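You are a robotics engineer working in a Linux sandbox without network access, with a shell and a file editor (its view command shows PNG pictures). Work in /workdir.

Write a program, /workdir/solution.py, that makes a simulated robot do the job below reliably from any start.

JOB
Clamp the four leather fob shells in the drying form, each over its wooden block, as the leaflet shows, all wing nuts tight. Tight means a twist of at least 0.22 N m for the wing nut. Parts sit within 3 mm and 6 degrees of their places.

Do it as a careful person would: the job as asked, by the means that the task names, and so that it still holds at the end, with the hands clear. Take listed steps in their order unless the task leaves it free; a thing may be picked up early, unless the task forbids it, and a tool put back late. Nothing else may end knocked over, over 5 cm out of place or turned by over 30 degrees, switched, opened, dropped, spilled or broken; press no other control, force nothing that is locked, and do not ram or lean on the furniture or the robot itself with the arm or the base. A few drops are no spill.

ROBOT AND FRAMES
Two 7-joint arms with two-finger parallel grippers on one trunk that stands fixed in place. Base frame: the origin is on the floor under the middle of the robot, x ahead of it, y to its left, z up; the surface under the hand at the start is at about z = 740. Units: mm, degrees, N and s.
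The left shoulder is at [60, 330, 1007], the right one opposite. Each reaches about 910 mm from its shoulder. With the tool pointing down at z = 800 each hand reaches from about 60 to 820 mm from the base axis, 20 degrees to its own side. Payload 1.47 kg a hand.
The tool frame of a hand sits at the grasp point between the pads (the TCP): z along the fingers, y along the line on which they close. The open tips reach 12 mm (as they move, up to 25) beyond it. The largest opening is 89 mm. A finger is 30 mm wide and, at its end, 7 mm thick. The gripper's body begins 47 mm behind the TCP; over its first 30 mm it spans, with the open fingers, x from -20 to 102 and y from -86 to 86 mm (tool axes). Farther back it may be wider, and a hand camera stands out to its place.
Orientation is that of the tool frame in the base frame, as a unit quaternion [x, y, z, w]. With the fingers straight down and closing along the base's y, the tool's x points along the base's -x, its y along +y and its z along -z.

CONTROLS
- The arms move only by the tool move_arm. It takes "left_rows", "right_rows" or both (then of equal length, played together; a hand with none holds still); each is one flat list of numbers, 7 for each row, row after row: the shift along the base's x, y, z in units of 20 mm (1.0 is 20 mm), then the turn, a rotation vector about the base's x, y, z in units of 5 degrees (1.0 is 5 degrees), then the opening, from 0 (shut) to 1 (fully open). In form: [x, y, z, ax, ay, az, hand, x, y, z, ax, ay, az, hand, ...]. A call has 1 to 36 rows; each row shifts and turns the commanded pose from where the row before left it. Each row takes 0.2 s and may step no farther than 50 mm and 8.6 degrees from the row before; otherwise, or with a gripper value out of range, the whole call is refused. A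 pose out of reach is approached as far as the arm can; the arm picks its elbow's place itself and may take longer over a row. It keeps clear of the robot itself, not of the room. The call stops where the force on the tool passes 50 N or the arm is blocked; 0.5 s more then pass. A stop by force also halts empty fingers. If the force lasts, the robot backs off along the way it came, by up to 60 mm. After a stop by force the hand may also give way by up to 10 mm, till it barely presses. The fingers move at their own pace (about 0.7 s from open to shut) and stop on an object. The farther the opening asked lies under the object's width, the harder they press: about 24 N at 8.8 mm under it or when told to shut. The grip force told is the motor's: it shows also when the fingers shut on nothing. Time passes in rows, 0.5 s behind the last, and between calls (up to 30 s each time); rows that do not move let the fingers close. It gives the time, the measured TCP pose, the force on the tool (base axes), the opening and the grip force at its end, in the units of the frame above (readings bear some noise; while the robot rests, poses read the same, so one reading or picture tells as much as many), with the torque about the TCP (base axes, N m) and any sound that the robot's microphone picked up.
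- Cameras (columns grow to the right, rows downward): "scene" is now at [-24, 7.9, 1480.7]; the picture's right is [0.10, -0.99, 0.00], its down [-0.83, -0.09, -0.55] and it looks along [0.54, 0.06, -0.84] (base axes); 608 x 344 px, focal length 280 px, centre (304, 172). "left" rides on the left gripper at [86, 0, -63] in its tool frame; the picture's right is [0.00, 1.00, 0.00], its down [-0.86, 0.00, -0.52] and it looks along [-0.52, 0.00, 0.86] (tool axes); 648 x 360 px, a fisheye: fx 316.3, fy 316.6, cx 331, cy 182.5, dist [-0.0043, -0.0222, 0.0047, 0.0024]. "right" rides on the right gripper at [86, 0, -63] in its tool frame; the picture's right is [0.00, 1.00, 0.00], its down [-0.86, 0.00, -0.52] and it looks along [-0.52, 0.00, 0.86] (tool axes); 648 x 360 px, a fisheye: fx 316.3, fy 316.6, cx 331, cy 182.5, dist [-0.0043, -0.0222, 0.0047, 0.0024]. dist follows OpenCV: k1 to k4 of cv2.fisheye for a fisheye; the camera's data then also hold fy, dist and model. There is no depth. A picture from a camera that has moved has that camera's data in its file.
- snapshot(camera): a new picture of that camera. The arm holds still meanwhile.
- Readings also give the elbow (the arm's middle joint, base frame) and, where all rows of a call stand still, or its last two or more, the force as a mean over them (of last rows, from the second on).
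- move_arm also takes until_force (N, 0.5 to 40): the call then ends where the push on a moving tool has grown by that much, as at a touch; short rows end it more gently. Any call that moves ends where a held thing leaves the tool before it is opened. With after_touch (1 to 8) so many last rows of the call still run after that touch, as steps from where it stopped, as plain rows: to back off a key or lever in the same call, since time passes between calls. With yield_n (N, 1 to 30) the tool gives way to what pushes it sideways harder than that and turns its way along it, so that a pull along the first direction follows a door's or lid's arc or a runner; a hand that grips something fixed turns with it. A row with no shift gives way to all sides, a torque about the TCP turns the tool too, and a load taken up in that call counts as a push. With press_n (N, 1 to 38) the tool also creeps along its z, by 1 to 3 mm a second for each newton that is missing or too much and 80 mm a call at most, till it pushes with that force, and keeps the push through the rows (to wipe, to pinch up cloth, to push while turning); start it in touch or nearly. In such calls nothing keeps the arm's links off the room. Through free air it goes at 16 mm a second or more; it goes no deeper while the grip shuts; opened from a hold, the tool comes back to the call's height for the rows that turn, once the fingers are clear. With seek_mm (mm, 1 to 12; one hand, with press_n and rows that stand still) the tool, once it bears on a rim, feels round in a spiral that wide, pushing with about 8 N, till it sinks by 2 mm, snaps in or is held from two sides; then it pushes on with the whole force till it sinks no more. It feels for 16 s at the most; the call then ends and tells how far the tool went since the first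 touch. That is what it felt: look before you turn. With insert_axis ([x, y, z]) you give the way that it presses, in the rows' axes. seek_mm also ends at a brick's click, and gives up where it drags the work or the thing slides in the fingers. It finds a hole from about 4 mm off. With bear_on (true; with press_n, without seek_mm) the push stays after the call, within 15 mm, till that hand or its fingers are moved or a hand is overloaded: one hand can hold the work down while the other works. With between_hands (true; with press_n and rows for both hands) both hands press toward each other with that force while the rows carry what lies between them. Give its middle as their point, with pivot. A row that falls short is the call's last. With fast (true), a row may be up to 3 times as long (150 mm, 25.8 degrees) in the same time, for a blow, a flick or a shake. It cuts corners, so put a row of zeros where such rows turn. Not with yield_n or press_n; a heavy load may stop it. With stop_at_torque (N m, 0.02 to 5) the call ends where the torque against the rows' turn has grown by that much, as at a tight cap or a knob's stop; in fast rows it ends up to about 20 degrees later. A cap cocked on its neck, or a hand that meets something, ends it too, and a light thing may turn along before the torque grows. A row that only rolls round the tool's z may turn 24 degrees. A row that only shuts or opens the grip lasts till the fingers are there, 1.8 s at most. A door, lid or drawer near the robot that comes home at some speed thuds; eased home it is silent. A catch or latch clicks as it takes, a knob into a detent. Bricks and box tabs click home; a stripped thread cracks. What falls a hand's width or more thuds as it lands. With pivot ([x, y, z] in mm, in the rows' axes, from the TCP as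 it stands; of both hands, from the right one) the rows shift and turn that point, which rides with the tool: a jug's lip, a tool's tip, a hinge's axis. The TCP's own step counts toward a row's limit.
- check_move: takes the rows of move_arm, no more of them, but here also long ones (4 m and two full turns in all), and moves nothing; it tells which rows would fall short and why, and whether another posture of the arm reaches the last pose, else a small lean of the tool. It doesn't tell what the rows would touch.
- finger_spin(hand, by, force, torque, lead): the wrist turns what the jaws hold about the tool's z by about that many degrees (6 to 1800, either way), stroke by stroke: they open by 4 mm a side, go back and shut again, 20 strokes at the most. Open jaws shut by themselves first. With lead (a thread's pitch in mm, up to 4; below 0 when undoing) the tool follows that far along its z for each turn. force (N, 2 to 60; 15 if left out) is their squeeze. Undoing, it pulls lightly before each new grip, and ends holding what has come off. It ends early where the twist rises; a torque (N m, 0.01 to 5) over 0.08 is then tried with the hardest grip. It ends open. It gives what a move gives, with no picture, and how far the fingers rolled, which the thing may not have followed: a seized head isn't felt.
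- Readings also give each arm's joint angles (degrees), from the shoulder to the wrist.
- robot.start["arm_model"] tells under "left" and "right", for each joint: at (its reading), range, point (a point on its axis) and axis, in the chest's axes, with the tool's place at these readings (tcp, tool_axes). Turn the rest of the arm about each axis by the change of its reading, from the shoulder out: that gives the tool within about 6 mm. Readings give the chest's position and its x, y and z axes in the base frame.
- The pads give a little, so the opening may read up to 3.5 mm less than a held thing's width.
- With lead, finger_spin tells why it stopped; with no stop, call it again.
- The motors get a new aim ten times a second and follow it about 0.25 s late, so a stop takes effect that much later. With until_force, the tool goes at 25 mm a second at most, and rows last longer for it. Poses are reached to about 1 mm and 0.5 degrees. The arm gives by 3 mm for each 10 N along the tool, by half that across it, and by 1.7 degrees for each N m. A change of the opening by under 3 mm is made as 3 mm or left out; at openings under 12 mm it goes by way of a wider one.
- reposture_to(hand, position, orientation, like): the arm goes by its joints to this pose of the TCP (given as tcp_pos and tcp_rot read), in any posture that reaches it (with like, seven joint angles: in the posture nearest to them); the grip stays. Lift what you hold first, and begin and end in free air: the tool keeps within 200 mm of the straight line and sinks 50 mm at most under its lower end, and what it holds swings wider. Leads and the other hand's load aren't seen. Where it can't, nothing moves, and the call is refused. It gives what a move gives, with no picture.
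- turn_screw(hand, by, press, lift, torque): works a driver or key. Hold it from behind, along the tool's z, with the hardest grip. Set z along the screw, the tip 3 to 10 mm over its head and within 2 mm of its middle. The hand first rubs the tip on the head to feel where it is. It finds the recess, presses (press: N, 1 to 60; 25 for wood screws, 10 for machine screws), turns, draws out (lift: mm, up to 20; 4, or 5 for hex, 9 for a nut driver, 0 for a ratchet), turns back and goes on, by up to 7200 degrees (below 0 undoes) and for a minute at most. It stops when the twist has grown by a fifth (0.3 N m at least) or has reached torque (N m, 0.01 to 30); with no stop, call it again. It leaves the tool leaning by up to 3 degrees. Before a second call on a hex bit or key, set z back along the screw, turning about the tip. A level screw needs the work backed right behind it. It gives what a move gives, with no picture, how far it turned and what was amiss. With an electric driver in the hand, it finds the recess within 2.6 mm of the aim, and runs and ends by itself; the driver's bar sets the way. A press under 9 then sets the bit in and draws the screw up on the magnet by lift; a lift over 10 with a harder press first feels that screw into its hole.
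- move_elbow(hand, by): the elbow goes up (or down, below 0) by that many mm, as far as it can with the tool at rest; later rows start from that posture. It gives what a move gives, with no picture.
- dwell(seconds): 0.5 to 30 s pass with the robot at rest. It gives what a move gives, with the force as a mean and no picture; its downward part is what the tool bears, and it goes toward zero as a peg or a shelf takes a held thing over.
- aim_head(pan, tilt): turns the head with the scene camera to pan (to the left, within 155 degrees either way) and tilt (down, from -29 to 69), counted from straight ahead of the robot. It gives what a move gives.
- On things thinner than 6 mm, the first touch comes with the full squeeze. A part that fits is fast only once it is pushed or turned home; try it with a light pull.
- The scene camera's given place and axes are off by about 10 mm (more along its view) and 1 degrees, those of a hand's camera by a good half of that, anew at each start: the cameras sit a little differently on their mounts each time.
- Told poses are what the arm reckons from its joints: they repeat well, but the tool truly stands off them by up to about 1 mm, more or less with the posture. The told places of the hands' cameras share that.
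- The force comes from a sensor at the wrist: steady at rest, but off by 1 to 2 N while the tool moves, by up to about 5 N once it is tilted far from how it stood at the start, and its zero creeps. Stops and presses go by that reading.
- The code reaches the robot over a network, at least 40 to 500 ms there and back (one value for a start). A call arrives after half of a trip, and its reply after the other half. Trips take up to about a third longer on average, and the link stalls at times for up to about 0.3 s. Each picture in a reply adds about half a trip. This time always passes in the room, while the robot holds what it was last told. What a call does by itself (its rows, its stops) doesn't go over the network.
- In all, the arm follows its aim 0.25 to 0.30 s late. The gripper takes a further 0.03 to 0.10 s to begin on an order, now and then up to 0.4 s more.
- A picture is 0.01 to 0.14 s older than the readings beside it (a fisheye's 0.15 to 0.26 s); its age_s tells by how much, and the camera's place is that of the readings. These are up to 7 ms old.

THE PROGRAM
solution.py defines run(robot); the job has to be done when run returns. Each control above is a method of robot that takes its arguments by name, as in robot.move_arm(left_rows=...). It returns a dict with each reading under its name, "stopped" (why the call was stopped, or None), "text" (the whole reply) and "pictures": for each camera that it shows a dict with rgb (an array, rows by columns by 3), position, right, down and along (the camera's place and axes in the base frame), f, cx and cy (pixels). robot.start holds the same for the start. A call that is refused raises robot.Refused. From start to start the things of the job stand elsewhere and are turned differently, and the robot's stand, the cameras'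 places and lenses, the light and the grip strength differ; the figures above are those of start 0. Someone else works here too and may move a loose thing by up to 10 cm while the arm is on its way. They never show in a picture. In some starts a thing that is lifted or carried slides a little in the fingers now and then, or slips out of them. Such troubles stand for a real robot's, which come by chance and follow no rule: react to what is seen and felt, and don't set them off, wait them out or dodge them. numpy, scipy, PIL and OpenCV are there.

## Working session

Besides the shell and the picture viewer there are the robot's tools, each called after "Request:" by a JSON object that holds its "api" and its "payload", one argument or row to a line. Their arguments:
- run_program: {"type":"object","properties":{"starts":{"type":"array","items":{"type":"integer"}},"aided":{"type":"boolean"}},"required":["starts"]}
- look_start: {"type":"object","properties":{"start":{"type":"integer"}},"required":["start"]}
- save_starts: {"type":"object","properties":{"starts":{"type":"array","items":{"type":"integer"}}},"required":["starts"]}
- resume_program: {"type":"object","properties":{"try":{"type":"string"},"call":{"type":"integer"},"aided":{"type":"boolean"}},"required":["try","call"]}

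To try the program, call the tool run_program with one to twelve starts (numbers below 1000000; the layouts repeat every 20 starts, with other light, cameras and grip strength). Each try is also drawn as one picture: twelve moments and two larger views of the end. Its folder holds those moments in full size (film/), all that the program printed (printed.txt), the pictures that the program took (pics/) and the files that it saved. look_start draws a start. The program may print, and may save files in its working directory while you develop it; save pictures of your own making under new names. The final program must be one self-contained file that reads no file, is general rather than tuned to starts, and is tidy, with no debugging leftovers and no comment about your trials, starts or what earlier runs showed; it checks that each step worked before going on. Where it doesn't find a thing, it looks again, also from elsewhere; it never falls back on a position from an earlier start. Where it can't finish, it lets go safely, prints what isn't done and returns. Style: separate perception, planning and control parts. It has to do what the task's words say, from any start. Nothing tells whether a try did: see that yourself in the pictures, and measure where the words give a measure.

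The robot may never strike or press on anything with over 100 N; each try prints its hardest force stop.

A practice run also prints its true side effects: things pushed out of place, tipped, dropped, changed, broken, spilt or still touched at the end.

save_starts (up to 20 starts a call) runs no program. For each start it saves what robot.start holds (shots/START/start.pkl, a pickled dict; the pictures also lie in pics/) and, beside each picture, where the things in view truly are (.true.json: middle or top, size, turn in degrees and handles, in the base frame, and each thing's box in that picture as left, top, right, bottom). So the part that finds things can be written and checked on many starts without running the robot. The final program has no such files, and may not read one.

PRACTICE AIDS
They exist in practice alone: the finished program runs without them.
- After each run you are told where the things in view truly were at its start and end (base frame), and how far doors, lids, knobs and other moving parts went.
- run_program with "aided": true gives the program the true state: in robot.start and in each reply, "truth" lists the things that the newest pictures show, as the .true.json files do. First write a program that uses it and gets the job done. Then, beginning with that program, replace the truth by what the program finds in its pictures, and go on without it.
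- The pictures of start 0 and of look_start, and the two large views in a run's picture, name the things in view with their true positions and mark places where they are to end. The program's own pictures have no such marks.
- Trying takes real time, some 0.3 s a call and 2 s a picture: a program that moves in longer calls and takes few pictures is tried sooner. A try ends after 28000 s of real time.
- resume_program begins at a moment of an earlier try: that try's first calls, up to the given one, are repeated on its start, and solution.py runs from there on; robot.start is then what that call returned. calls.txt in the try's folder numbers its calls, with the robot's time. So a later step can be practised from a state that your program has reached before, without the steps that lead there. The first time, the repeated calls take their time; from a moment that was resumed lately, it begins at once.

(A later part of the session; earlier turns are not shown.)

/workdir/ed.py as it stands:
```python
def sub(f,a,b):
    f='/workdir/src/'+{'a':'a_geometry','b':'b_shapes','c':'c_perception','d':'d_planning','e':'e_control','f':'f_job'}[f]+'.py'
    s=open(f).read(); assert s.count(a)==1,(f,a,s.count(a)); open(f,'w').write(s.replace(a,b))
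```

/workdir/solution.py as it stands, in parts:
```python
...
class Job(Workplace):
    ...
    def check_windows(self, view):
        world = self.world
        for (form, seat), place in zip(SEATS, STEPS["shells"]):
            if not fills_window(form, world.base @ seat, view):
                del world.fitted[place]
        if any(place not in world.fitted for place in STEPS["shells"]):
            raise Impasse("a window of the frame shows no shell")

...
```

```bash
cd /workdir; ls; cat mk.sh; wc -l src/*; diff -r src_v11 src | head -400
```

```text
__pycache__
build.py
core_dev.py
dev.py
e1.py
e10.py
e2.py
e3.py
ed.py
explore_lib.py
final_028.py
kin_test.py
lg.sh
lib.py
mk.sh
mont.py
par0.pkl
pics
runs
shots
solution.py
src
src_old
src_v1
src_v10
src_v10b
src_v11
src_v2
src_v3
src_v4
src_v5
src_v6
src_v7
src_v8
src_v9
start0
t1.py
t10.py
t100.pk
t100.py
t101.py
t102.py
t103.py
t104.py
t105.py
t106.py
t11.py
t12.py
t13.py
t14.py
t15.py
t16.py
t17.py
t18.py
t19.py
t2.py
t20.py
t21.py
t22.py
t23.py
t24.py
t25.py
t3.py
t30.py
t31.py
t32.py
t33.py
t34.py
t35.py
t4.py
t40.py
t5.py
t50.py
t51.py
t52.py
t53.py
t54.py
t55.py
t56.py
t57.py
t58.py
t59.py
t6.py
t60.py
t61.py
t62.pk
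t62.py
t63.py
t64.py
t65.py
t66.py
t67.py
t68.py
t7.py
t70.py
t71.py
t72.py
t8.py
t80.py
t81.py
t81_024.pk
t82.py
t83.py
t84.py
t85.py
t86.py
t87.py
t88.py
t89.py
t89_0.log
t89_0.pk
t89_1.log
t89_1.pk
t9.py
t90.py
t91.py
t92.py
t93.py
t94.py
t95.py
t96.py
t97.py
v
x
#!/bin/bash
# ./mk.sh            -> final program;  ./mk.sh x/hook.py ... -> with development parts
cd /workdir; cat src/[a-f]_*.py "$@" > solution.py; python3 -m py_compile solution.py && wc -l solution.py
   106 src/a_geometry.py
   273 src/b_shapes.py
   576 src/c_perception.py
   568 src/d_planning.py
   143 src/e_control.py
   746 src/f_job.py
  2412 total
diff -r src_v11/b_shapes.py src/b_shapes.py
227c227
<     """Where a part belongs in the base's frame, and how far over that it meets what guides it."""
---
>     """Where a part belongs in the base's frame."""
231c231,232
<     entry: float
---
>     entry: float  # How far over that it meets what guides it,
>     release: float  # and from how far over it it falls home when let go.
239,243c240,244
<     "blocks": [Place(BLOCK[form], seat, PIN_HEIGHT) for form, seat in SEATS],
<     "shells": [Place(SHELL[form], seat, BLOCK_HEIGHT) for form, seat in SEATS],
<     "frame": [Place(FRAME, level_pose(0, 0, FLANGE), STUD_HEIGHT - FLANGE)],
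<     "washers": [Place(WASHER, level_pose(x, y, FRAME_TOP), STUD_HEIGHT - FRAME_TOP, True) for x, y in STUDS],
<     "wing nuts": [Place(NUT, level_pose(x, y, STUD_HEIGHT - LEAD_IN), LEAD_IN, True) for x, y in STUDS],
---
>     "blocks": [Place(BLOCK[form], seat, PIN_HEIGHT, 5.3) for form, seat in SEATS],
>     "shells": [Place(SHELL[form], seat, BLOCK_HEIGHT, 6.3) for form, seat in SEATS],
>     "frame": [Place(FRAME, level_pose(0, 0, FLANGE), STUD_HEIGHT - FLANGE, 16.0)],
>     "washers": [Place(WASHER, level_pose(x, y, FRAME_TOP), STUD_HEIGHT - FRAME_TOP, 12.2, True) for x, y in STUDS],
>     "wing nuts": [Place(NUT, level_pose(x, y, STUD_HEIGHT - LEAD_IN), LEAD_IN, 2.8, True) for x, y in STUDS],
diff -r src_v11/c_perception.py src/c_perception.py
514a515,522
> def fills_window(form, seat, view):
>     """Whether the frame's window over a seat shows leather: neither the holes of a bare block nor the grey base."""
>     block = fit(BLOCK[form], seat, [view], (0.7, 0.7, 0.3, 0.3, 0.3, 1.5), (3, 2, 2))
>     top = view.project(carry(seat, box((-8, 8), (-7, 7), (SHELL_HEIGHT, SHELL_HEIGHT), 2)))
>     colour = np.median(sample(view.tones, top[:, None])[:, 0, 1:], axis=0)
>     return block.detail < 0.4 and norm(colour - GREY) > 0.14
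> 
> 
diff -r src_v11/d_planning.py src/d_planning.py
166a167,170
>     def loosen(self, place):
>         """Count the part in a filled place as loose again."""
>         self.note([Sighting(place.shape, self.base @ self.fitted.pop(place), 1.0, 1.0, 1.0)])
> 
228,230c232,234
<     def free_spots(self, radius, spacing=14):
<         """Places on the mat with nothing within the radius."""
<         distance = cv2.distanceTransform((self.wide <= self.world.table).astype(np.uint8), cv2.DIST_L2, 3)
---
>     def free_spots(self, radius, spacing=14, height=0.0):
>         """Places on the table with nothing over that height within the radius."""
>         distance = cv2.distanceTransform((self.wide <= self.world.table + height).astype(np.uint8), cv2.DIST_L2, 3)
480a485,503
> def frame_berths(origin, relief):
>     """Costs and poses for laying the frame on the mat or on a board. Where it lay before is the last resort."""
>     world, footprint = relief.world, box((-135, 135), (-77, 77), (0, 0), 8)
>     berths = []
>     for spot, yaw in itertools.product(relief.free_spots(77, 5, BOARD_HEIGHT), range(0, 180, 10)):
>         T = level_pose(*spot, world.table, yaw)
>         heights = relief.heights_under(carry(T, footprint), relief.wide) - world.table
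>         if heights.max() <= BOARD_HEIGHT and apart(T, origin) > 140:
>             berths.append((heights.std() + apart(T, world.base) / 100, T))
>     berths = sorted(berths, key=lambda berth: berth[0])[::len(berths) // 150 + 1]
>     return berths if world.over_form(origin[:3, 3]) else berths + [(DETOUR, origin)]
> 
> 
> def plan_lay_aside(side, grip, berths, relief):
>     """Cost and the tool's pose for laying the frame, so held, in the best of the berths."""
>     tools = [(cost, twin @ inverse(grip)) for cost, T in berths for twin in FRAME.twins(T)]
>     return cheapest((cost + relief.cost(side, tool), tool) for cost, tool in tools) or (np.inf, None)
> 
> 
482a506,507
>     if hold.shape is FRAME:
>         return plan_lay_aside(side, hold.grip, frame_berths(hold.origin, relief), relief)[1]
diff -r src_v11/f_job.py src/f_job.py
160c160
<         Tells whether it was seen.
---
>         Tells whether it was seen. While a loose frame hides it, it is taken to have stayed.
162a163,164
>         if any(part.shape is FRAME and world.over_form(part.centre) for part in world.loose):
>             return True
252,253c254,257
<         for step in ("blocks", "shells", "frame", "washers"):
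<             self.complete(STEPS[step])
---
>         self.complete(STEPS["blocks"])
>         self.complete(STEPS["shells"])
>         self.cover_shells()
>         self.complete(STEPS["washers"])
258,259c262,263
<     def complete(self, places):
<         """Fill the places, and look them over."""
---
>     def complete(self, places, attempts=ATTEMPTS):
>         """Fill the places, and look them over. Gives that view."""
262c266
<                 self.install(place)
---
>                 self.install(place, attempts)
265c269
<                 return
---
>                 return view
267a272,322
>     def cover_shells(self):
>         """Fit the frame. Unless it goes home with a shell in each window, take it off and see to the shells first."""
>         for tries_left in (3, 2, 1, 0):
>             try:
>                 return self.check_windows(self.complete(STEPS["frame"], attempts=6))
>             except Impasse as trouble:
>                 if not tries_left:
>                     raise
>                 print(f"Going back a step, as {trouble}.")
>             self.uncover_shells()
>             self.complete(STEPS["shells"])
> 
>     def check_windows(self, view):
>         world = self.world
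>         for (form, seat), place in zip(SEATS, STEPS["shells"]):
>             if not fills_window(form, world.base @ seat, view):
>                 del world.fitted[place]
>         if any(place not in world.fitted for place in STEPS["shells"]):
>             raise Impasse("a window of the frame shows no shell")
> 
>     def uncover_shells(self):
>         """Lay the frame aside, and once more if a shell has gone with it, which then stays behind."""
>         world = self.world
>         for place in STEPS["shells"]:
>             if place not in world.fitted:
>                 self.find(place, world.base[:3, 3])  # Lest the frame be laid on it.
>         if world.framed:
>             world.loosen(FRAME_PLACE)
>         for _ in range(2):
>             self.persist(self.lay_aside, FRAME_PLACE)
>             view = retry(self.locate_form, 3)
>             if all([self.confirm(place, view) for place in STEPS["shells"] if place in world.fitted]):
>                 return
> 
>     def lay_aside(self, place):
>         """Move the frame to a new berth, with a hand that can reach one."""
>         frame = self.examine(self.find(place, self.world.base[:3, 3]), place)
>         if frame is None:
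>             raise Setback("the frame is not where it was")
>         relief = Relief(self.world, without=frame)
>         berths = frame_berths(frame.pose, Relief(self.world))
> 
>         def bias(side, tool):
>             return self.effort(side, tool) + plan_lay_aside(side, inverse(tool) @ frame.pose, berths, relief)[0]
> 
>         grasp = plan_grasp(frame, place, relief, bias)
>         if grasp is None:
>             raise Setback("there is no room to lay the frame aside")
>         self.take(frame, grasp)
>         self.put_down(place)
> 
289c344
<     def install(self, place):
---
>     def install(self, place, attempts=ATTEMPTS):
292c347
<         for _ in range(ATTEMPTS):
---
>         for _ in range(attempts):
504,505c559
<         falls_home_from = place.entry - WASHER_THICKNESS if place.shape is WASHER else min(place.entry / 2, 6) + 0.3
<         return height() < falls_home_from and apart(arm.pose @ arm.hold.grip, home) < 8
---
>         return height() < place.release and apart(arm.pose @ arm.hold.grip, home) < 8
576c630
<         raise Impasse("a wing nut could not be tightened")
---
>         raise Impasse(f"the work on one {place.shape.name} keeps failing")
659,660c713
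<         guess = world.base @ world.fitted[place]
<         seen = fit_on_stud(guess, view)
---
>         seen = fit_on_stud(world.base @ world.fitted[place], view)
665,666c718
<             del world.fitted[place]
<             world.note([Sighting(NUT, guess, 1.0, 1.0, 1.0)])
---
>             world.loosen(place)
```

```bash
cd /workdir; sed -n 1,400p src/f_job.py
```

```text
# ======================================================================================
# The job
# ======================================================================================

SNUG, TIGHT = 0.12, 0.37  # N m. Each nut is taken well past the 0.22 asked for, as its neighbours relieve it.
NUT_STIFFNESS, GRIP_STIFFNESS = 0.011, 0.06  # N m gained in a degree while a seated nut turns, and while it stands.
SLACK = 0.8  # Left under each wing nut until all four are on, since one alone would lever the frame up.
THREADED = STUD_HEIGHT - LEAD_IN - 2.5  # A wing nut lower than this cannot come off its stud.
TOUCH_GAP = 24.0  # Of the fingers, when their tips feel for a height.
ATTEMPTS = 36


class Workplace:
    """Moves the arms about the table, and keeps what is known of it up to date."""

    def __init__(self, robot):
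        self.robot, self.world, self.head = robot, World(), Optics()
        self.arms = {side: Arm(robot, side) for side in SIDES}
        self.arm = None  # The arm that is out over the table. The other one is parked.
        self.doubts = []  # Points at which a sighting came to nothing.

    def use(self, side):
        if self.arm and self.arm.side != side:
            self.park()
        self.arm = self.arms[side]
        return self.arm

    def move(self, goal, within):
        arm = self.arm
        arm.follow(route(arm.side, arm.pose, goal, arm.carried, Relief(self.world)), within)

    def park(self):
        """Take the arm out of the way. It swings by its joints, which keeps its elbow off a wall beside the table."""
        arm, goal = self.arm, self.world.parking[self.arm.side]
        if rows_between(arm.pose, goal) > 1:
            retry(lambda: self.move(clear_of_table(arm.side, arm.pose, self.world), 15), 3)
            try:
                arm.reposture(goal)
            except Setback:
                self.move(goal, 15)

    def travel(self, goal, within=3.0):
        try:
            self.move(goal, within)
        except Shortfall:
            self.park()
            self.move(goal, within)

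    def effort(self, side, tool):
        """The cost of getting a hand to this pose."""
        if side == self.arm.side:
            return abs(twist_of(side, tool) - twist_of(side, self.arm.pose)) / 90
        return np.inf if self.arm.hold else 4.0

    def look_at(self, target, distance, lean, facing=None, sides=tuple(SIDES)):
        """A view of the target from the hand that gets there most easily."""
        relief, options = Relief(self.world), []
        for side in sides:
            wanted = facing_of(self.arms[side].pose) if facing is None else facing
            cost, tool = viewpoint(side, relief, target, distance, wanted, lean) or (np.inf, None)
            options.append((cost + self.effort(side, tool) if tool is not None else cost, side, tool))
        if not cheapest(options):
            raise Setback("no hand can look there")
        _, side, tool = cheapest(options)
        arm = self.use(side)
        arm.opening = arm.opening if arm.hold else FULL_GAP
        self.travel(tool, within=15)
        return arm.look()

    def set_up(self):
        world = self.world
        corners = table_corners(View(self.robot.start["pictures"]["scene"], self.head), world.grid, world.table)
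        if corners is not None:
            world.fence_in(corners)
        self.stow()
        self.overlook()
        self.stow()
        for side in ("right", "left"):
            self.use(side)
            retry(self.calibrate, 3)
            retry(self.locate_form, 3)
            for aside in (150, 300, 450):
                self.survey(carry(world.base, (-SIDES[side] * aside, -60, 0)), SMALL_PARTS, any_side=False)

    def stow(self):
        """Choose where the hands wait, as far as the walls are known, and bring both there."""
        for side, arm in self.arms.items():
            self.world.parking[side] = parking(side, Relief(self.world))
            arm.reposture(self.world.parking[side])

    def overlook(self):
        """Find the table, the frame, the base and the leaflet with the head's camera."""
        world = self.world
        for pan, tilt_down in ((0, 52), (15, 45), (-15, 45), (0, 62), (0, 38)):
            self.robot.aim_head(pan=pan, tilt=tilt_down)
            view = View(self.robot.snapshot(camera="scene")["pictures"]["scene"], self.head)
            middle = (500, 0, world.table)
            frame = find_large(FRAME, view, middle, 450)
            base = frame and find_large(BASE, view, middle, 450, [(FRAME, frame.pose)])
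            leaflet = base and find_large(LEAFLET, view, base.pose[:3, 3] + (250, 0, -BASE_THICKNESS), 350,
                                          [(FRAME, frame.pose), (BASE, base.pose)], (-40, 41), (25, 25, 3, 0.1, 1, 6))
            if leaflet:
                world.loose = [frame]
                world.leaflet = level_pose(*leaflet.pose[:2, 3], world.table, azimuth(leaflet.pose[:3, 0]))
                world.base = BASE.twin_nearest(base.pose, level_pose(0, 0, 0, -90))
                world.fence_in(table_corners(view, world.grid, world.table))
                world.map_ground(view)
                return
        raise Impasse("the drying form, its frame and the leaflet were not all found")

    def calibrate(self):
        """Learn how the hand's camera sits from four views of the frame, and the frame's height from a touch."""
        arm, world = self.arm, self.world
        arm.optics.correction = np.eye(4)
        frame = next(part for part in world.loose if part.shape is FRAME)
        views, seen = [], []
        for twist, lean, along in ((-100, 10, 0), (-30, -5, 70), (40, 25, -70), (110, 5, 0)):
            target = carry(frame.pose, (along, 0, FRAME_THICKNESS))
            views.append(self.look_at(target, 215, lean, bearing(arm.side, target) + twist, [arm.side]))
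            found = find_large(FRAME, views[-1], (*frame.pose[:2, 3], world.table), 130, spread=(20, 20, 5, 1, 1, 6))
            if found is None:
                raise Setback("the frame was not seen")
            seen.append(found.pose)
            frame.pose = level_pose(*found.pose[:2, 3], world.table, azimuth(found.pose[:3, 0]))
        frame.pose = calibrate(views, seen, frame.pose, 3.0).pose
        world.table = self.touch(frame.pose) - FRAME_THICKNESS
        result = calibrate(views, [frame.pose] * 4, shifted(frame.pose, Z * (world.table - frame.pose[2, 3])), 0.02)
        if result.quality < 0.6:
            raise Setback("the views of the frame do not agree")
        frame.pose = result.pose

    def touch(self, frame):
        """The height of the frame's top, felt with the fingertips at its nearer end."""
        arm = self.arm
        spot = min(carry(frame, [(x, 0, FRAME_THICKNESS) for x in (-101, 101)]),
                   key=lambda point: abs(norm((point - SHOULDER[arm.side])[:2]) - 450))
        tool = hand_pose(spot + Z * fingertip(TOUCH_GAP), bearing(arm.side, spot) + 60)
        arm.opening = TOUCH_GAP
        self.travel(shifted(tool, 14 * Z))
        if not arm.feel(shifted(tool, -8 * Z), 4, pace=1.5):
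            raise Setback("the frame was not felt")
        arm.bear_down(4)
        height = arm.pose[2, 3] - fingertip(arm.gap)
        arm.rise(20)
        return height

    def held_covers(self):
        hold = self.arm.hold
        return [(hold.shape, self.arm.pose @ hold.grip)] if hold else []

    def stud_covers(self, shape):
        """A washer is the one part of which the studs hide much."""
        return [(FITTINGS, self.world.base)] if shape is WASHER else []

    def track_form(self, view, span=0):
        """Bring the form's pose up to date from a close view, or from a full one if it may have moved by a span.

        Tells whether it was seen. While a loose frame hides it, it is taken to have stayed.
        """
        world, framed = self.world, self.world.framed
        if any(part.shape is FRAME and world.over_form(part.centre) for part in world.loose):
            return True
        shape, local = (FRAME, world.fitted[FRAME_PLACE]) if framed else (BASE, np.eye(4))
        covers = self.held_covers() + [(s, T) for s, T in world.fitted_things() if not framed or s in (WASHER, NUT)]
        guess = shifted(world.base, Z * (world.table + BASE_THICKNESS - world.base[2, 3])) @ local
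        seen = fit(shape, guess, [view], (3, 3, 0.3, 0.01, 0.01, 1.5), covers=covers)
        if seen.quality < 0.7 and span:
            foot = (*guess[:2, 3], shape.bottom(guess))
            found = find_large(shape, view, foot, span, self.held_covers(), spread=(20, 20, 0.3, 0.01, 0.01, 6))
            seen = found and fit(shape, shape.twin_nearest(found.pose, guess), [view], (3, 3, 0.3, 0.01, 0.01, 1.5),
                                 covers=self.held_covers())
        if seen and seen.quality >= 0.5:
            world.base = (seen.pose if span else tempered(seen, guess, view, covers)) @ inverse(local)
            return True
        return False

    def locate_form(self):
        """Look down on the whole form and at the leaflet behind it."""
        world = self.world
        for distance in (260, 340):
            view = self.look_at(world.base[:3, 3], distance, 15, sides=[self.arm.side])
            if self.track_form(view, span=140):
                world.leaflet = refit_leaflet(world.leaflet, view, self.held_covers() + [(BASE, world.base)])
                if not self.arm.hold:
                    world.map_ground(view)
                return view
        raise Setback("the form was not seen")

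    def survey(self, target, shapes, any_side=True, distance=320):
        """Look for loose parts round the target, on the table and on the form."""
        world = self.world
        outward = np.copysign(90, target[1] - world.base[1, 3])
        try:
            view = self.look_at((*target[:2], world.table), distance, 18, facing=outward)
        except Setback:
            return
        fitted = [(shape, T) for shape, T in world.fitted_things() if shape in shapes]
        covers = fitted + [(shape, T) for shape, T in world.things() if shape in (BASE, FRAME, LEAFLET)]
        world.note(spot(shapes, view, (*target[:2], world.table + BOARD_HEIGHT / 2), 0.75 * distance, covers, any_side))
        if any_side and norm(target[:2] - world.base[:2, 3]) < 200:
            covers = fitted + [(FITTINGS, world.base), (LEAFLET, world.leaflet)]
            found = spot(shapes, view, world.form_top, 140, covers, on_table=False)
            world.note([part for part in found if world.over_form(part.centre)])
        world.map_ground(view)

    def find(self, place, near):
        """A loose part for the place. The table is looked over, from `near` outward, until enough of them are known."""
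        world, shape = self.world, place.shape
        wanted = len(world.open_places(shape))
        targets = [carry(world.base, (x, y, 0)) for x in range(-500, 501, 200) for y in (-200, 0, 200)]
        for target in sorted(targets + [world.base[:3, 3]], key=lambda point: norm((point - near)[:2])):
            if sum(part.shape is shape and self.credence(part) > 0.57 for part in world.loose) >= wanted:
                break
            self.survey(target, [shape])
        parts = [part for part in world.loose if part.shape is shape]
        if not parts:
            raise Impasse(f"no {shape.name} was found")

        def remoteness(part):
            way = -500 if apart(part.pose, world.base @ place.pose) < 10 else apart(part.pose, world.base)
            return way + 3000 * max(0.7 - self.credence(part), 0) + 50 * self.doubts_about(part)

        return min(parts, key=remoteness)

    def doubts_about(self, part):
        return sum(norm((point - part.centre)[:2]) < 20 for point in self.doubts)

    def credence(self, part):
        return part.merit - 0.06 * self.doubts_about(part)


def retry(step, attempts):
    for left in reversed(range(attempts)):
        try:
            return step()
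        except Setback:
            if not left:
                raise


class Job(Workplace):
    """The steps of the leaflet, each one checked."""

    def __init__(self, robot):
        super().__init__(robot)
        self.tried = []  # For each drag and each failed grasp, where the part lay and the tool's pose.
        self.tight = set()

    def do(self):
        self.set_up()
        retry(self.draw_base_near, 3)
        self.complete(STEPS["blocks"])
        self.complete(STEPS["shells"])
        self.cover_shells()
        self.complete(STEPS["washers"])
        for place in NUT_PLACES:
            self.install(place)
        self.tighten()

    def complete(self, places, attempts=ATTEMPTS):
        """Fill the places, and look them over. Gives that view."""
        for _ in range(3):
            for place in places:
                self.install(place, attempts)
            view = retry(self.locate_form, 3)
            if all([self.confirm(place, view) for place in places]):
                return view
        raise Impasse(f"one {places[0].shape.name} does not stay in its place")

    def cover_shells(self):
        """Fit the frame. Unless it goes home with a shell in each window, take it off and see to the shells first."""
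        for tries_left in (3, 2, 1, 0):
            try:
                return self.check_windows(self.complete(STEPS["frame"], attempts=6))
            except Impasse as trouble:
                if not tries_left:
                    raise
                print(f"Going back a step, as {trouble}.")
            self.uncover_shells()
            self.complete(STEPS["shells"])

    def check_windows(self, view):
        world = self.world
        for (form, seat), place in zip(SEATS, STEPS["shells"]):
            if not fills_window(form, world.base @ seat, view):
                del world.fitted[place]
        if any(place not in world.fitted for place in STEPS["shells"]):
            raise Impasse("a window of the frame shows no shell")

    def uncover_shells(self):
        """Lay the frame aside, and once more if a shell has gone with it, which then stays behind."""
        world = self.world
        for place in STEPS["shells"]:
            if place not in world.fitted:
                self.find(place, world.base[:3, 3])  # Lest the frame be laid on it.
        if world.framed:
            world.loosen(FRAME_PLACE)
        for _ in range(2):
            self.persist(self.lay_aside, FRAME_PLACE)
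            view = retry(self.locate_form, 3)
            if all([self.confirm(place, view) for place in STEPS["shells"] if place in world.fitted]):
                return

    def lay_aside(self, place):
        """Move the frame to a new berth, with a hand that can reach one."""
        frame = self.examine(self.find(place, self.world.base[:3, 3]), place)
        if frame is None:
            raise Setback("the frame is not where it was")
        relief = Relief(self.world, without=frame)
        berths = frame_berths(frame.pose, Relief(self.world))

        def bias(side, tool):
            return self.effort(side, tool) + plan_lay_aside(side, inverse(tool) @ frame.pose, berths, relief)[0]

        grasp = plan_grasp(frame, place, relief, bias)
        if grasp is None:
            raise Setback("there is no room to lay the frame aside")
        self.take(frame, grasp)
        self.put_down(place)

    def draw_base_near(self):
        """Where a stud is out of reach, take the base by two pins and slide it toward the robot."""
        world, distance = self.world, plan_pull(self.world)
        if distance < 10:
            return
        pins = [carry(SEATS[k][1], (x, 0, 0)) for k, x in ((0, -PIN_OFFSET["oval"]), (3, PIN_OFFSET["square"]))]
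        span = norm(pins[0] - pins[1]) + 2 * PIN_RADIUS
        self.locate_form()
        tool = world.base @ hand_pose(np.mean(pins, axis=0) + Z * (3 + fingertip(span)), 90)
        arm = self.use(min(SIDES, key=lambda side: Relief(world).cost(side, tool) + self.effort(side, tool)))
        arm.opening = span + 9
        try:
            self.travel(shifted(tool, 14 * Z))
            arm.feel(tool, 5)
            arm.grip(span)
            arm.feel(shifted(arm.pose, -X * distance), 35)
        finally:
            world.base = shifted(world.base, (arm.pose - tool)[:3, 3] * (1, 1, 0))
            self.let_go()
        self.locate_form()

    def install(self, place, attempts=ATTEMPTS):
        """Get a part into the place, trying anew after each setback."""
        world, near = self.world, self.world.base[:3, 3]
        for _ in range(attempts):
            try:
                if place not in world.fitted:
                    self.fetch(self.find(place, near), place)
                if place in world.fitted:
                    if place.shape is NUT and world.fitted[place][2, 3] > WASHER_TOP + 3 * SLACK:
                        self.screw(place, WASHER_TOP + SLACK)
                    return
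            except Setback as setback:
                print(f"Trying again, as {setback}.")
                near = self.arm.pose[:3, 3]
                self.recover(place)
        raise Impasse(f"one {place.shape.name} could not be fitted")

    def fetch(self, part, place):
        """Take the part and fit it, or set it down so that it can be taken better."""
        part = self.examine(part, place)
        if part is None:
            return
        for other in self.world.open_places(part.shape):
            home = self.home_of(part, other)
            if home is not None:
                self.world.forget(part)
                self.world.fitted[other] = home
                return
        way = self.choose_way(part, place)
        if isinstance(way, Drag):
            self.drag(part, way)
            return
        self.take(part, way)
        if way.detours:
            self.put_down(place)
        else:
            self.insert(place)

    def choose_way(self, part, place):
        """A grasp for the part, or a drag first where it lies awkwardly."""
        relief = Relief(self.world, without=part)
        failed = [tool for where, tool in self.tried if norm((where - part.centre)[:2]) < 14]

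        def bias(side, tool):
            return self.effort(side, tool) + 25 * sum(rows_between(tool, T) <= 1 for T in failed)

        way = plan_grasp(part, place, relief, bias)
        cramped = np.inf if way is None or len(failed) >= 3 else way.cramped + 10 * len(failed)
        if cramped > 25:
            drag = plan_drag(part, place, relief, bias)
            way = drag if drag and drag.cramped < cramped - 12 else way
        if way is None:
            self.give_up_on(part)
        return way

    def give_up_on(self, part):
        """Drop a sighting that no hand can get at. If it was a true one, a fresh look may do better."""
```

```bash
cd /workdir; sed -n 400,750p src/f_job.py
```

```text
        """Drop a sighting that no hand can get at. If it was a true one, a fresh look may do better."""
        self.world.forget(part)
        self.doubts.append(part.centre)
        raise Setback(f"the {part.shape.name} is out of reach")

    def examine(self, part, place):
        """See the part from two close viewpoints. Gives it as it truly lies, or None if it is not just there."""
        world, way = self.world, self.choose_way(part, place)
        arm, relief = self.use(way.side), Relief(world)
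        facing = facing_of(way.tool) + 70 * self.doubts_about(part)
        hovers = (viewpoint(arm.side, relief, part.centre, distance + 0.8 * part.shape.radius, facing)
                  for distance in (140, 170, 200))
        hover = next(filter(None, hovers), None)
        if hover is None:
            self.give_up_on(part)
        arm.opening, views = FULL_GAP, []
        for tool in (side_step(arm.side, relief, hover[1]), hover[1]):
            self.travel(tool, within=15)
            views.append(arm.look())
        if world.over_form(part.centre) and not self.track_form(views[-1]):
            self.locate_form()
        form = [(BASE_PLATE, world.base)] + [thing for thing in world.fitted_things() if thing[0] is FRAME]
        covers = covers_above(form, part.centre[2] + 3) + self.stud_covers(part.shape)
        seen = identify(part, views, covers, world.has_room_for)
        for other in world.loose:
            faint_neighbour = other.merit < 0.6 and apart(other.pose, part.pose) < 45
            if other is part or overlap(other, seen or part) or faint_neighbour:
                world.forget(other)
        world.note([seen] if seen else [])
        if seen not in world.loose or seen.shape is not part.shape:
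            self.doubts.append(part.centre)
            self.survey(part.centre, [part.shape], distance=260)
            return None
        for view in views:
            world.map_ground(view)
        return seen if norm((seen.centre - part.centre)[:2]) < 25 else None

    def take(self, part, grasp):
        arm, tool, hold = self.use(grasp.side), grasp.tool, grasp.hold
        self.tried.append((part.centre, tool))
        arm.opening = grasp.opening
        self.travel(run_up(tool, grasp.opening, Relief(self.world)))
        if arm.feel(tool, 5):
            if norm(difference(tool, arm.pose)[:3]) > MOST_HELD_UP:
                raise Setback("something is under the fingers")
            arm.rise(0.5 + max(fingertip(hold.width) - fingertip(arm.gap), 0))
        shortfall = carry(inverse(arm.pose), tool[:3, 3]) * (1, 0, 1)
        arm.grip(hold.width)
        self.tried.pop()
        self.world.vacate(part)
        arm.hold = Hold(part.shape, shifted(hold.grip, shortfall), arm.gap, part.pose)
        arm.rise(25)

    def drag(self, part, drag):
        arm, world = self.use(drag.side), self.world
        self.tried.append((part.centre, drag.tool))
        arm.opening = 0
        self.travel(run_up(drag.tool, 0, Relief(world)))
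        touched = arm.feel(drag.tool, 3) or arm.feel(shifted(drag.tool, -20 * Z), 3)
        if touched and arm.pose[2, 3] < drag.tool[2, 3] + 6:
            arm.wipe(drag.shift, 4)
            world.vacate(part)
            world.note([part.moved(drag.shift)])
        arm.rise(30)

    def check_hold(self):
        """See how the part now sits between the fingers."""
        arm = self.arm
        view = arm.look()
        seen = fit_held(arm.hold.shape, arm.hold.grip, view)
        if seen.quality < 0.4:
            raise Setback(f"the {seen.shape.name} does not sit well in the fingers")
        arm.hold.grip = seen.pose
        return view

    def put_down(self, place):
        """Set the held part aside."""
        arm, world = self.arm, self.world
        shape = arm.hold.shape
        goal = plan_put_down(arm.side, arm.pose, arm.hold, place, Relief(world))
        if goal is None:
            raise Setback(f"there is no room to put the {shape.name} down")
        self.travel(shifted(goal, 14 * Z))
        arm.feel(shifted(goal, -3 * Z), 3)
        landing = settled(shape, arm.pose @ arm.hold.grip, world.table)
        self.let_go()
        world.note([Sighting(shape, landing, 1.0, 1.0, 1.0)])

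    def let_go(self):
        arm = self.arm
        arm.open(min(max(arm.gap + 11, arm.opening), FULL_GAP))
        arm.rise(45)

    def insert(self, place):
        arm, world = self.arm, self.world
        for tries_left in (2, 1, 0):
            local, home = self.line_up(place)
            grip = arm.hold.grip
            if self.lower(place, home):
                break
            arm.rise(place.entry + 10)
            if not tries_left or angle_between(grip[:3, 2], arm.hold.grip[:3, 2]) > 12:
                raise Setback(f"the {place.shape.name} does not go into its place")
            self.locate_form()
        self.let_go()
        world.fitted[place] = local
        view = arm.look()
        self.track_form(view)
        if not self.confirm(place, view):
            self.locate_form()

    def line_up(self, place):
        """Bring the held part just over its place. Gives that place in the base's frame and in the robot's."""
        arm, world = self.arm, self.world
        for _ in range(5):
            placing = plan_placing(arm.side, arm.hold, place, Relief(world), self.effort)
            if placing is None:
                raise Setback(f"the {place.shape.name} cannot be fitted as it is held")
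            local = placing[1]
            offset = stand_off(place, arm.hold.tool_for(world.base @ local))
            self.travel(arm.hold.tool_for(shifted(world.base @ local, offset)))
            view = self.check_hold()
            if not self.track_form(view):
                self.locate_form()
                continue
            home = world.base @ local
            if place.shape is WASHER and self.has_washer(home, view):
                world.fitted[place] = local
                raise Setback("the stud has its washer already")
            if place.on_stud:
                home = shifted(home, find_stud(home, world.base[2, 3], view, self.held_covers()))
            miss = difference(shifted(home, offset), arm.pose @ arm.hold.grip)
            if norm(miss[:3]) < 6 and norm(miss[3:]) < 6:
                self.travel(arm.hold.tool_for(shifted(home, Z * (place.entry + 5))), within=0.7)
                return local, home
        raise Setback(f"the {place.shape.name} could not be lined up")

    def has_washer(self, home, view):
        covers = self.held_covers() + self.stud_covers(WASHER)
        seen = fit_in_place(WASHER, home, view, covers)
        return seen.merit > 0.6 and norm(seen.pose[:3, 3] - home[:3, 3]) < 3 and looks_right(seen, view, covers)

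    def lower(self, place, home):
        """Let the held part down along its guide, feeling for the way in. Tells whether it went in."""
        arm, grip = self.arm, self.arm.hold.grip

        def height():
            return max((arm.pose @ held)[2, 3] for held in (grip, arm.hold.grip)) - home[2, 3]

        for _ in range(3):
            arm.feel(shifted(arm.pose, -Z * (height() + 2)), 2.5)
            touched_at = height()
            if touched_at > 1.5:
                arm.bear_down(4 if place.shape is WASHER else 6)
            if height() > place.entry - 2:
                arm.bear_down(6, seek_mm=3)
            if height() < 3 or height() > touched_at - 2:
                break
        self.check_hold()
        return height() < place.release and apart(arm.pose @ arm.hold.grip, home) < 8

    def home_of(self, seen, place):
        """The pose in the base's frame that the part has if it sits in the place, or None.

        A part that is near its place and has sunk to its height is held there by its pins, block or studs.
        """
        local = inverse(self.world.base) @ seen.pose
        lowest = WASHER_TOP if place.shape is NUT else place.pose[2, 3]
        home = place.shape.twin_nearest(place.pose, local)
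        turned = 0 if place.on_stud else angle_between(local[:3, 0], home[:3, 0])
        sunk = lowest - 4 < local[2, 3] < home[2, 3] + 2.5 and tilt(local) < (15 if place.shape is WASHER else 5.5)
        if sunk and apart(local, home) < 4 and turned < 5.5:
            return local if place.shape is NUT else home
        return None

    def confirm(self, place, view):
        """Check a fitted part in a view. One that is amiss counts as loose again."""
        world = self.world
        seen = fit_in_place(place.shape, world.base @ world.fitted.pop(place), view, self.stud_covers(place.shape))
        home = self.home_of(seen, place) if seen.merit > 0.45 else None
        if home is None:
            seen.quality = seen.detail = 1.0
            world.note([seen])
        else:
            world.fitted[place] = home
        return home is not None

    def recover(self, place):
        """Empty the hand, and see where the form and the part have got to."""
        at_form = apart(self.arm.pose, self.world.base) < 200
        part_known = self.empty_hand(place) or place in self.world.fitted
        where = self.arm.pose[:3, 3]
        if at_form:
            with contextlib.suppress(Setback):
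                self.locate_form()
        if not part_known:
            self.survey(where, [place.shape], distance=260)

    def empty_hand(self, place):
        """Set what is held aside, or else on what is under the hand. Tells whether a part was set aside."""
        arm = self.arm
        for _ in range(2):
            with contextlib.suppress(Setback):
                if arm.hold:
                    arm.rise(25)
                    self.put_down(place)
                    return True
        with contextlib.suppress(Setback):
            if arm.hold:
                arm.feel(shifted(arm.pose, Z * (self.world.table - arm.pose[2, 3])), 3)
        with contextlib.suppress(Setback):
            self.let_go()
        return False

    def tighten(self):
        """Tighten the wing nuts crosswise, round after round, until none of them gives any more."""
        for place in NUT_PLACES:
            self.persist(self.screw, place)
        for _ in range(8):
            if max([self.persist(self.wring, place) for place in NUT_PLACES]) < 18:
                return
        raise Impasse("the wing nuts keep giving")

    def persist(self, step, place):
        for _ in range(4):
            try:
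                return step(place)
            except Setback as setback:
                print(f"Trying again, as {setback}.")
                self.recover(place)
        raise Impasse(f"the work on one {place.shape.name} keeps failing")

    @contextlib.contextmanager
    def fingers_round_nut(self, place, grip):
        """Lower the open fingers round a wing nut, and lift them afterwards. Gives the facing at which turns end."""
        plan = plan_strokes(place, Relief(self.world), self.effort)
        if plan is None:
            raise Impasse("a stud is out of reach")
        _, side, last = plan
        arm, tool = self.use(side), self.nut_grasp(place, grip, last)
        arm.opening = WING_SPAN + 14
        self.travel(shifted(tool, 14 * Z))
        try:
            if arm.feel(tool, 5):
                raise Setback("something is under the fingers")
            yield last
        finally:
            self.let_go()

    def nut_grasp(self, place, grip, last):
        """The hand on the wings, with up to half a turn to go till it faces `last`."""
        nut = self.world.base @ self.world.fitted[place]
        facing = last + 15 + (azimuth(nut[:3, 0]) + grip.facing - last - 15) % 180
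        return turning_pose(np.r_[nut[:2, 3], self.world.base[2, 3]], facing, grip)

    def grip_nut(self, place, grip, last):
        """Close the fingers on the wings. Gives the angle that the hand has left to turn."""
        arm, tool = self.arm, self.nut_grasp(place, grip, last)
        arm.roll(twist_of(arm.side, tool) - twist_of(arm.side, arm.pose))
        arm.follow([tool])
        arm.grip(grip.width)
        return (facing_of(arm.pose) - last - 10) % 360 + 10

    def screw(self, place, down_to=None):
        """Turn a wing nut by its wings' tips, half a turn at a time, until it is snug or down to that height."""
        world, snug = self.world, False
        with self.fingers_round_nut(place, BY_TIPS) as last:
            for stroke in range(18):
                if stroke % 3 == 0 or snug:
                    self.sight_nut(place)
                height = world.fitted[place][2, 3]
                to_go = (height - down_to) / THREAD_PITCH * 360 if down_to else 360
                if to_go < 40 or (snug and height < WASHER_TOP + 2.5):
                    return
                angle = min(self.grip_nut(place, BY_TIPS, last), to_go)
                start = facing_of(self.arm.pose)
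                snug = self.arm.roll(-angle, FASTEST_ROLL if down_to else 9, THREAD_PITCH * angle / 360,
                                     stop_at_torque=SNUG)
                turned = (start - facing_of(self.arm.pose) + 10) % 360 - 10
                world.fitted[place] = world.fitted[place] @ level_pose(0, 0, -THREAD_PITCH * turned / 360, -turned)
                self.arm.open(WING_SPAN + 14)
            raise Setback("a wing nut does not run down its thread")

    def wring(self, place):
        """Turn a wing nut by its wings' flats, in small steps, until it withstands the full twist. Gives the angle."""
        world, turned = self.world, 0.0
        self.tight.discard(place)
        with self.fingers_round_nut(place, BY_FLATS) as last:
            arm = self.arm
            if not self.track_form(arm.look()):
                raise Setback("the form is not where it was")
            idle_torque = arm.torque[2]
            while turned < 500:
                left = self.grip_nut(place, BY_FLATS, last)
                twist, stiffness = arm.torque[2] - idle_torque, GRIP_STIFFNESS
                while left > 0:
                    step, before = float(np.clip((TIGHT - twist) / stiffness, 2, 20)), twist
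                    twist = arm.strain(-step) - idle_torque
                    left, turned = left - step, turned + step
                    stiffness = max((twist - before) / step, NUT_STIFFNESS)
                    yaw = facing_of(arm.pose) + twist / GRIP_STIFFNESS - azimuth(world.base[:3, 0])
                    world.fitted[place] = level_pose(*world.fitted[place][:3, 3], yaw)
                    if twist >= TIGHT:
                        self.tight.add(place)
                        return turned
                arm.open(WING_SPAN + 14)
            raise Setback("a wing nut does not get tight")

    def sight_nut(self, place):
        """See how far the nut between the open fingers has come."""
        world, view = self.world, self.arm.look()
        if not self.track_form(view):
            raise Setback("the form is not where it was")
        seen = fit_on_stud(world.base @ world.fitted[place], view)
        local = inverse(world.base) @ seen.pose
        if seen.quality > 0.5 and apart(local, place.pose) < 4:
            world.fitted[place] = level_pose(*local[:3, 3], azimuth(local[:3, 0]))
        elif world.fitted[place][2, 3] > THREADED:
            world.loosen(place)
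            raise Setback("a wing nut is not seen on its stud")

    def withdraw(self):
        """Take the hands clear, and say what is not done."""
        if self.arm and self.arm.hold:
            self.empty_hand(next(place for place in PLACES if place.shape is self.arm.hold.shape))
        try:
            if self.arm:
                self.park()
        except Setback as trouble:
            print(f"The hands may not be clear, as {trouble}.")
        for name, places in STEPS.items():
            missing = sum(place not in self.world.fitted for place in places)
            if missing:
                print(f"Not done: {missing} of {len(places)} {name} not fitted.")
        if len(self.tight) < len(STUDS):
            print(f"Not done: {len(STUDS) - len(self.tight)} of {len(STUDS)} wing nuts not tightened.")


def run(robot):
    job = Job(robot)
    try:
        job.do()
        print("The shells are clamped and all wing nuts are tight.")
    except (Setback, Impasse) as trouble:
        print(f"Stopping, as {trouble}.")
    finally:
        job.withdraw()
```

```bash
cd /workdir; python3 - <<'E'
from ed import sub
sub('f', '''    def check_windows(self, view):
        world = self.world
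''', '''    def check_windows(self, view):
        """Make sure that the fitted frame has a shell in each window. A place without one counts as open again."""
        world = self.world
''')
E
rm -rf src_v12; cp -r src src_v12; ./mk.sh; awk 'length>120' solution.py | wc -l; grep -n -i -E "truth|open\(|pickle|import " solution.py | head -30; python3 -m pyflakes solution.py 2>&1 | head; ls runs | tail -15
```

```text
2413 solution.py
0
7:import contextlib
8:import copy
9:import functools
10:import itertools
11:from dataclasses import dataclass
13:import cv2
14:import numpy as np
15:from scipy.spatial.transform import Rotation
1644:        self.open(0)
1648:    def open(self, gap):
2157:        arm.open(min(max(arm.gap + 11, arm.opening), FULL_GAP))
2347:                self.arm.open(WING_SPAN + 14)
2372:                arm.open(WING_SPAN + 14)
python3.13: No module named pyflakes
030_start1009
030_start1010
030_start1011
031_start1000
031_start1001
031_start1002
031_start1003
031_start1004
031_start1005
031_start1006
031_start1007
031_start1008
031_start1009
031_start1010
031_start1011
```

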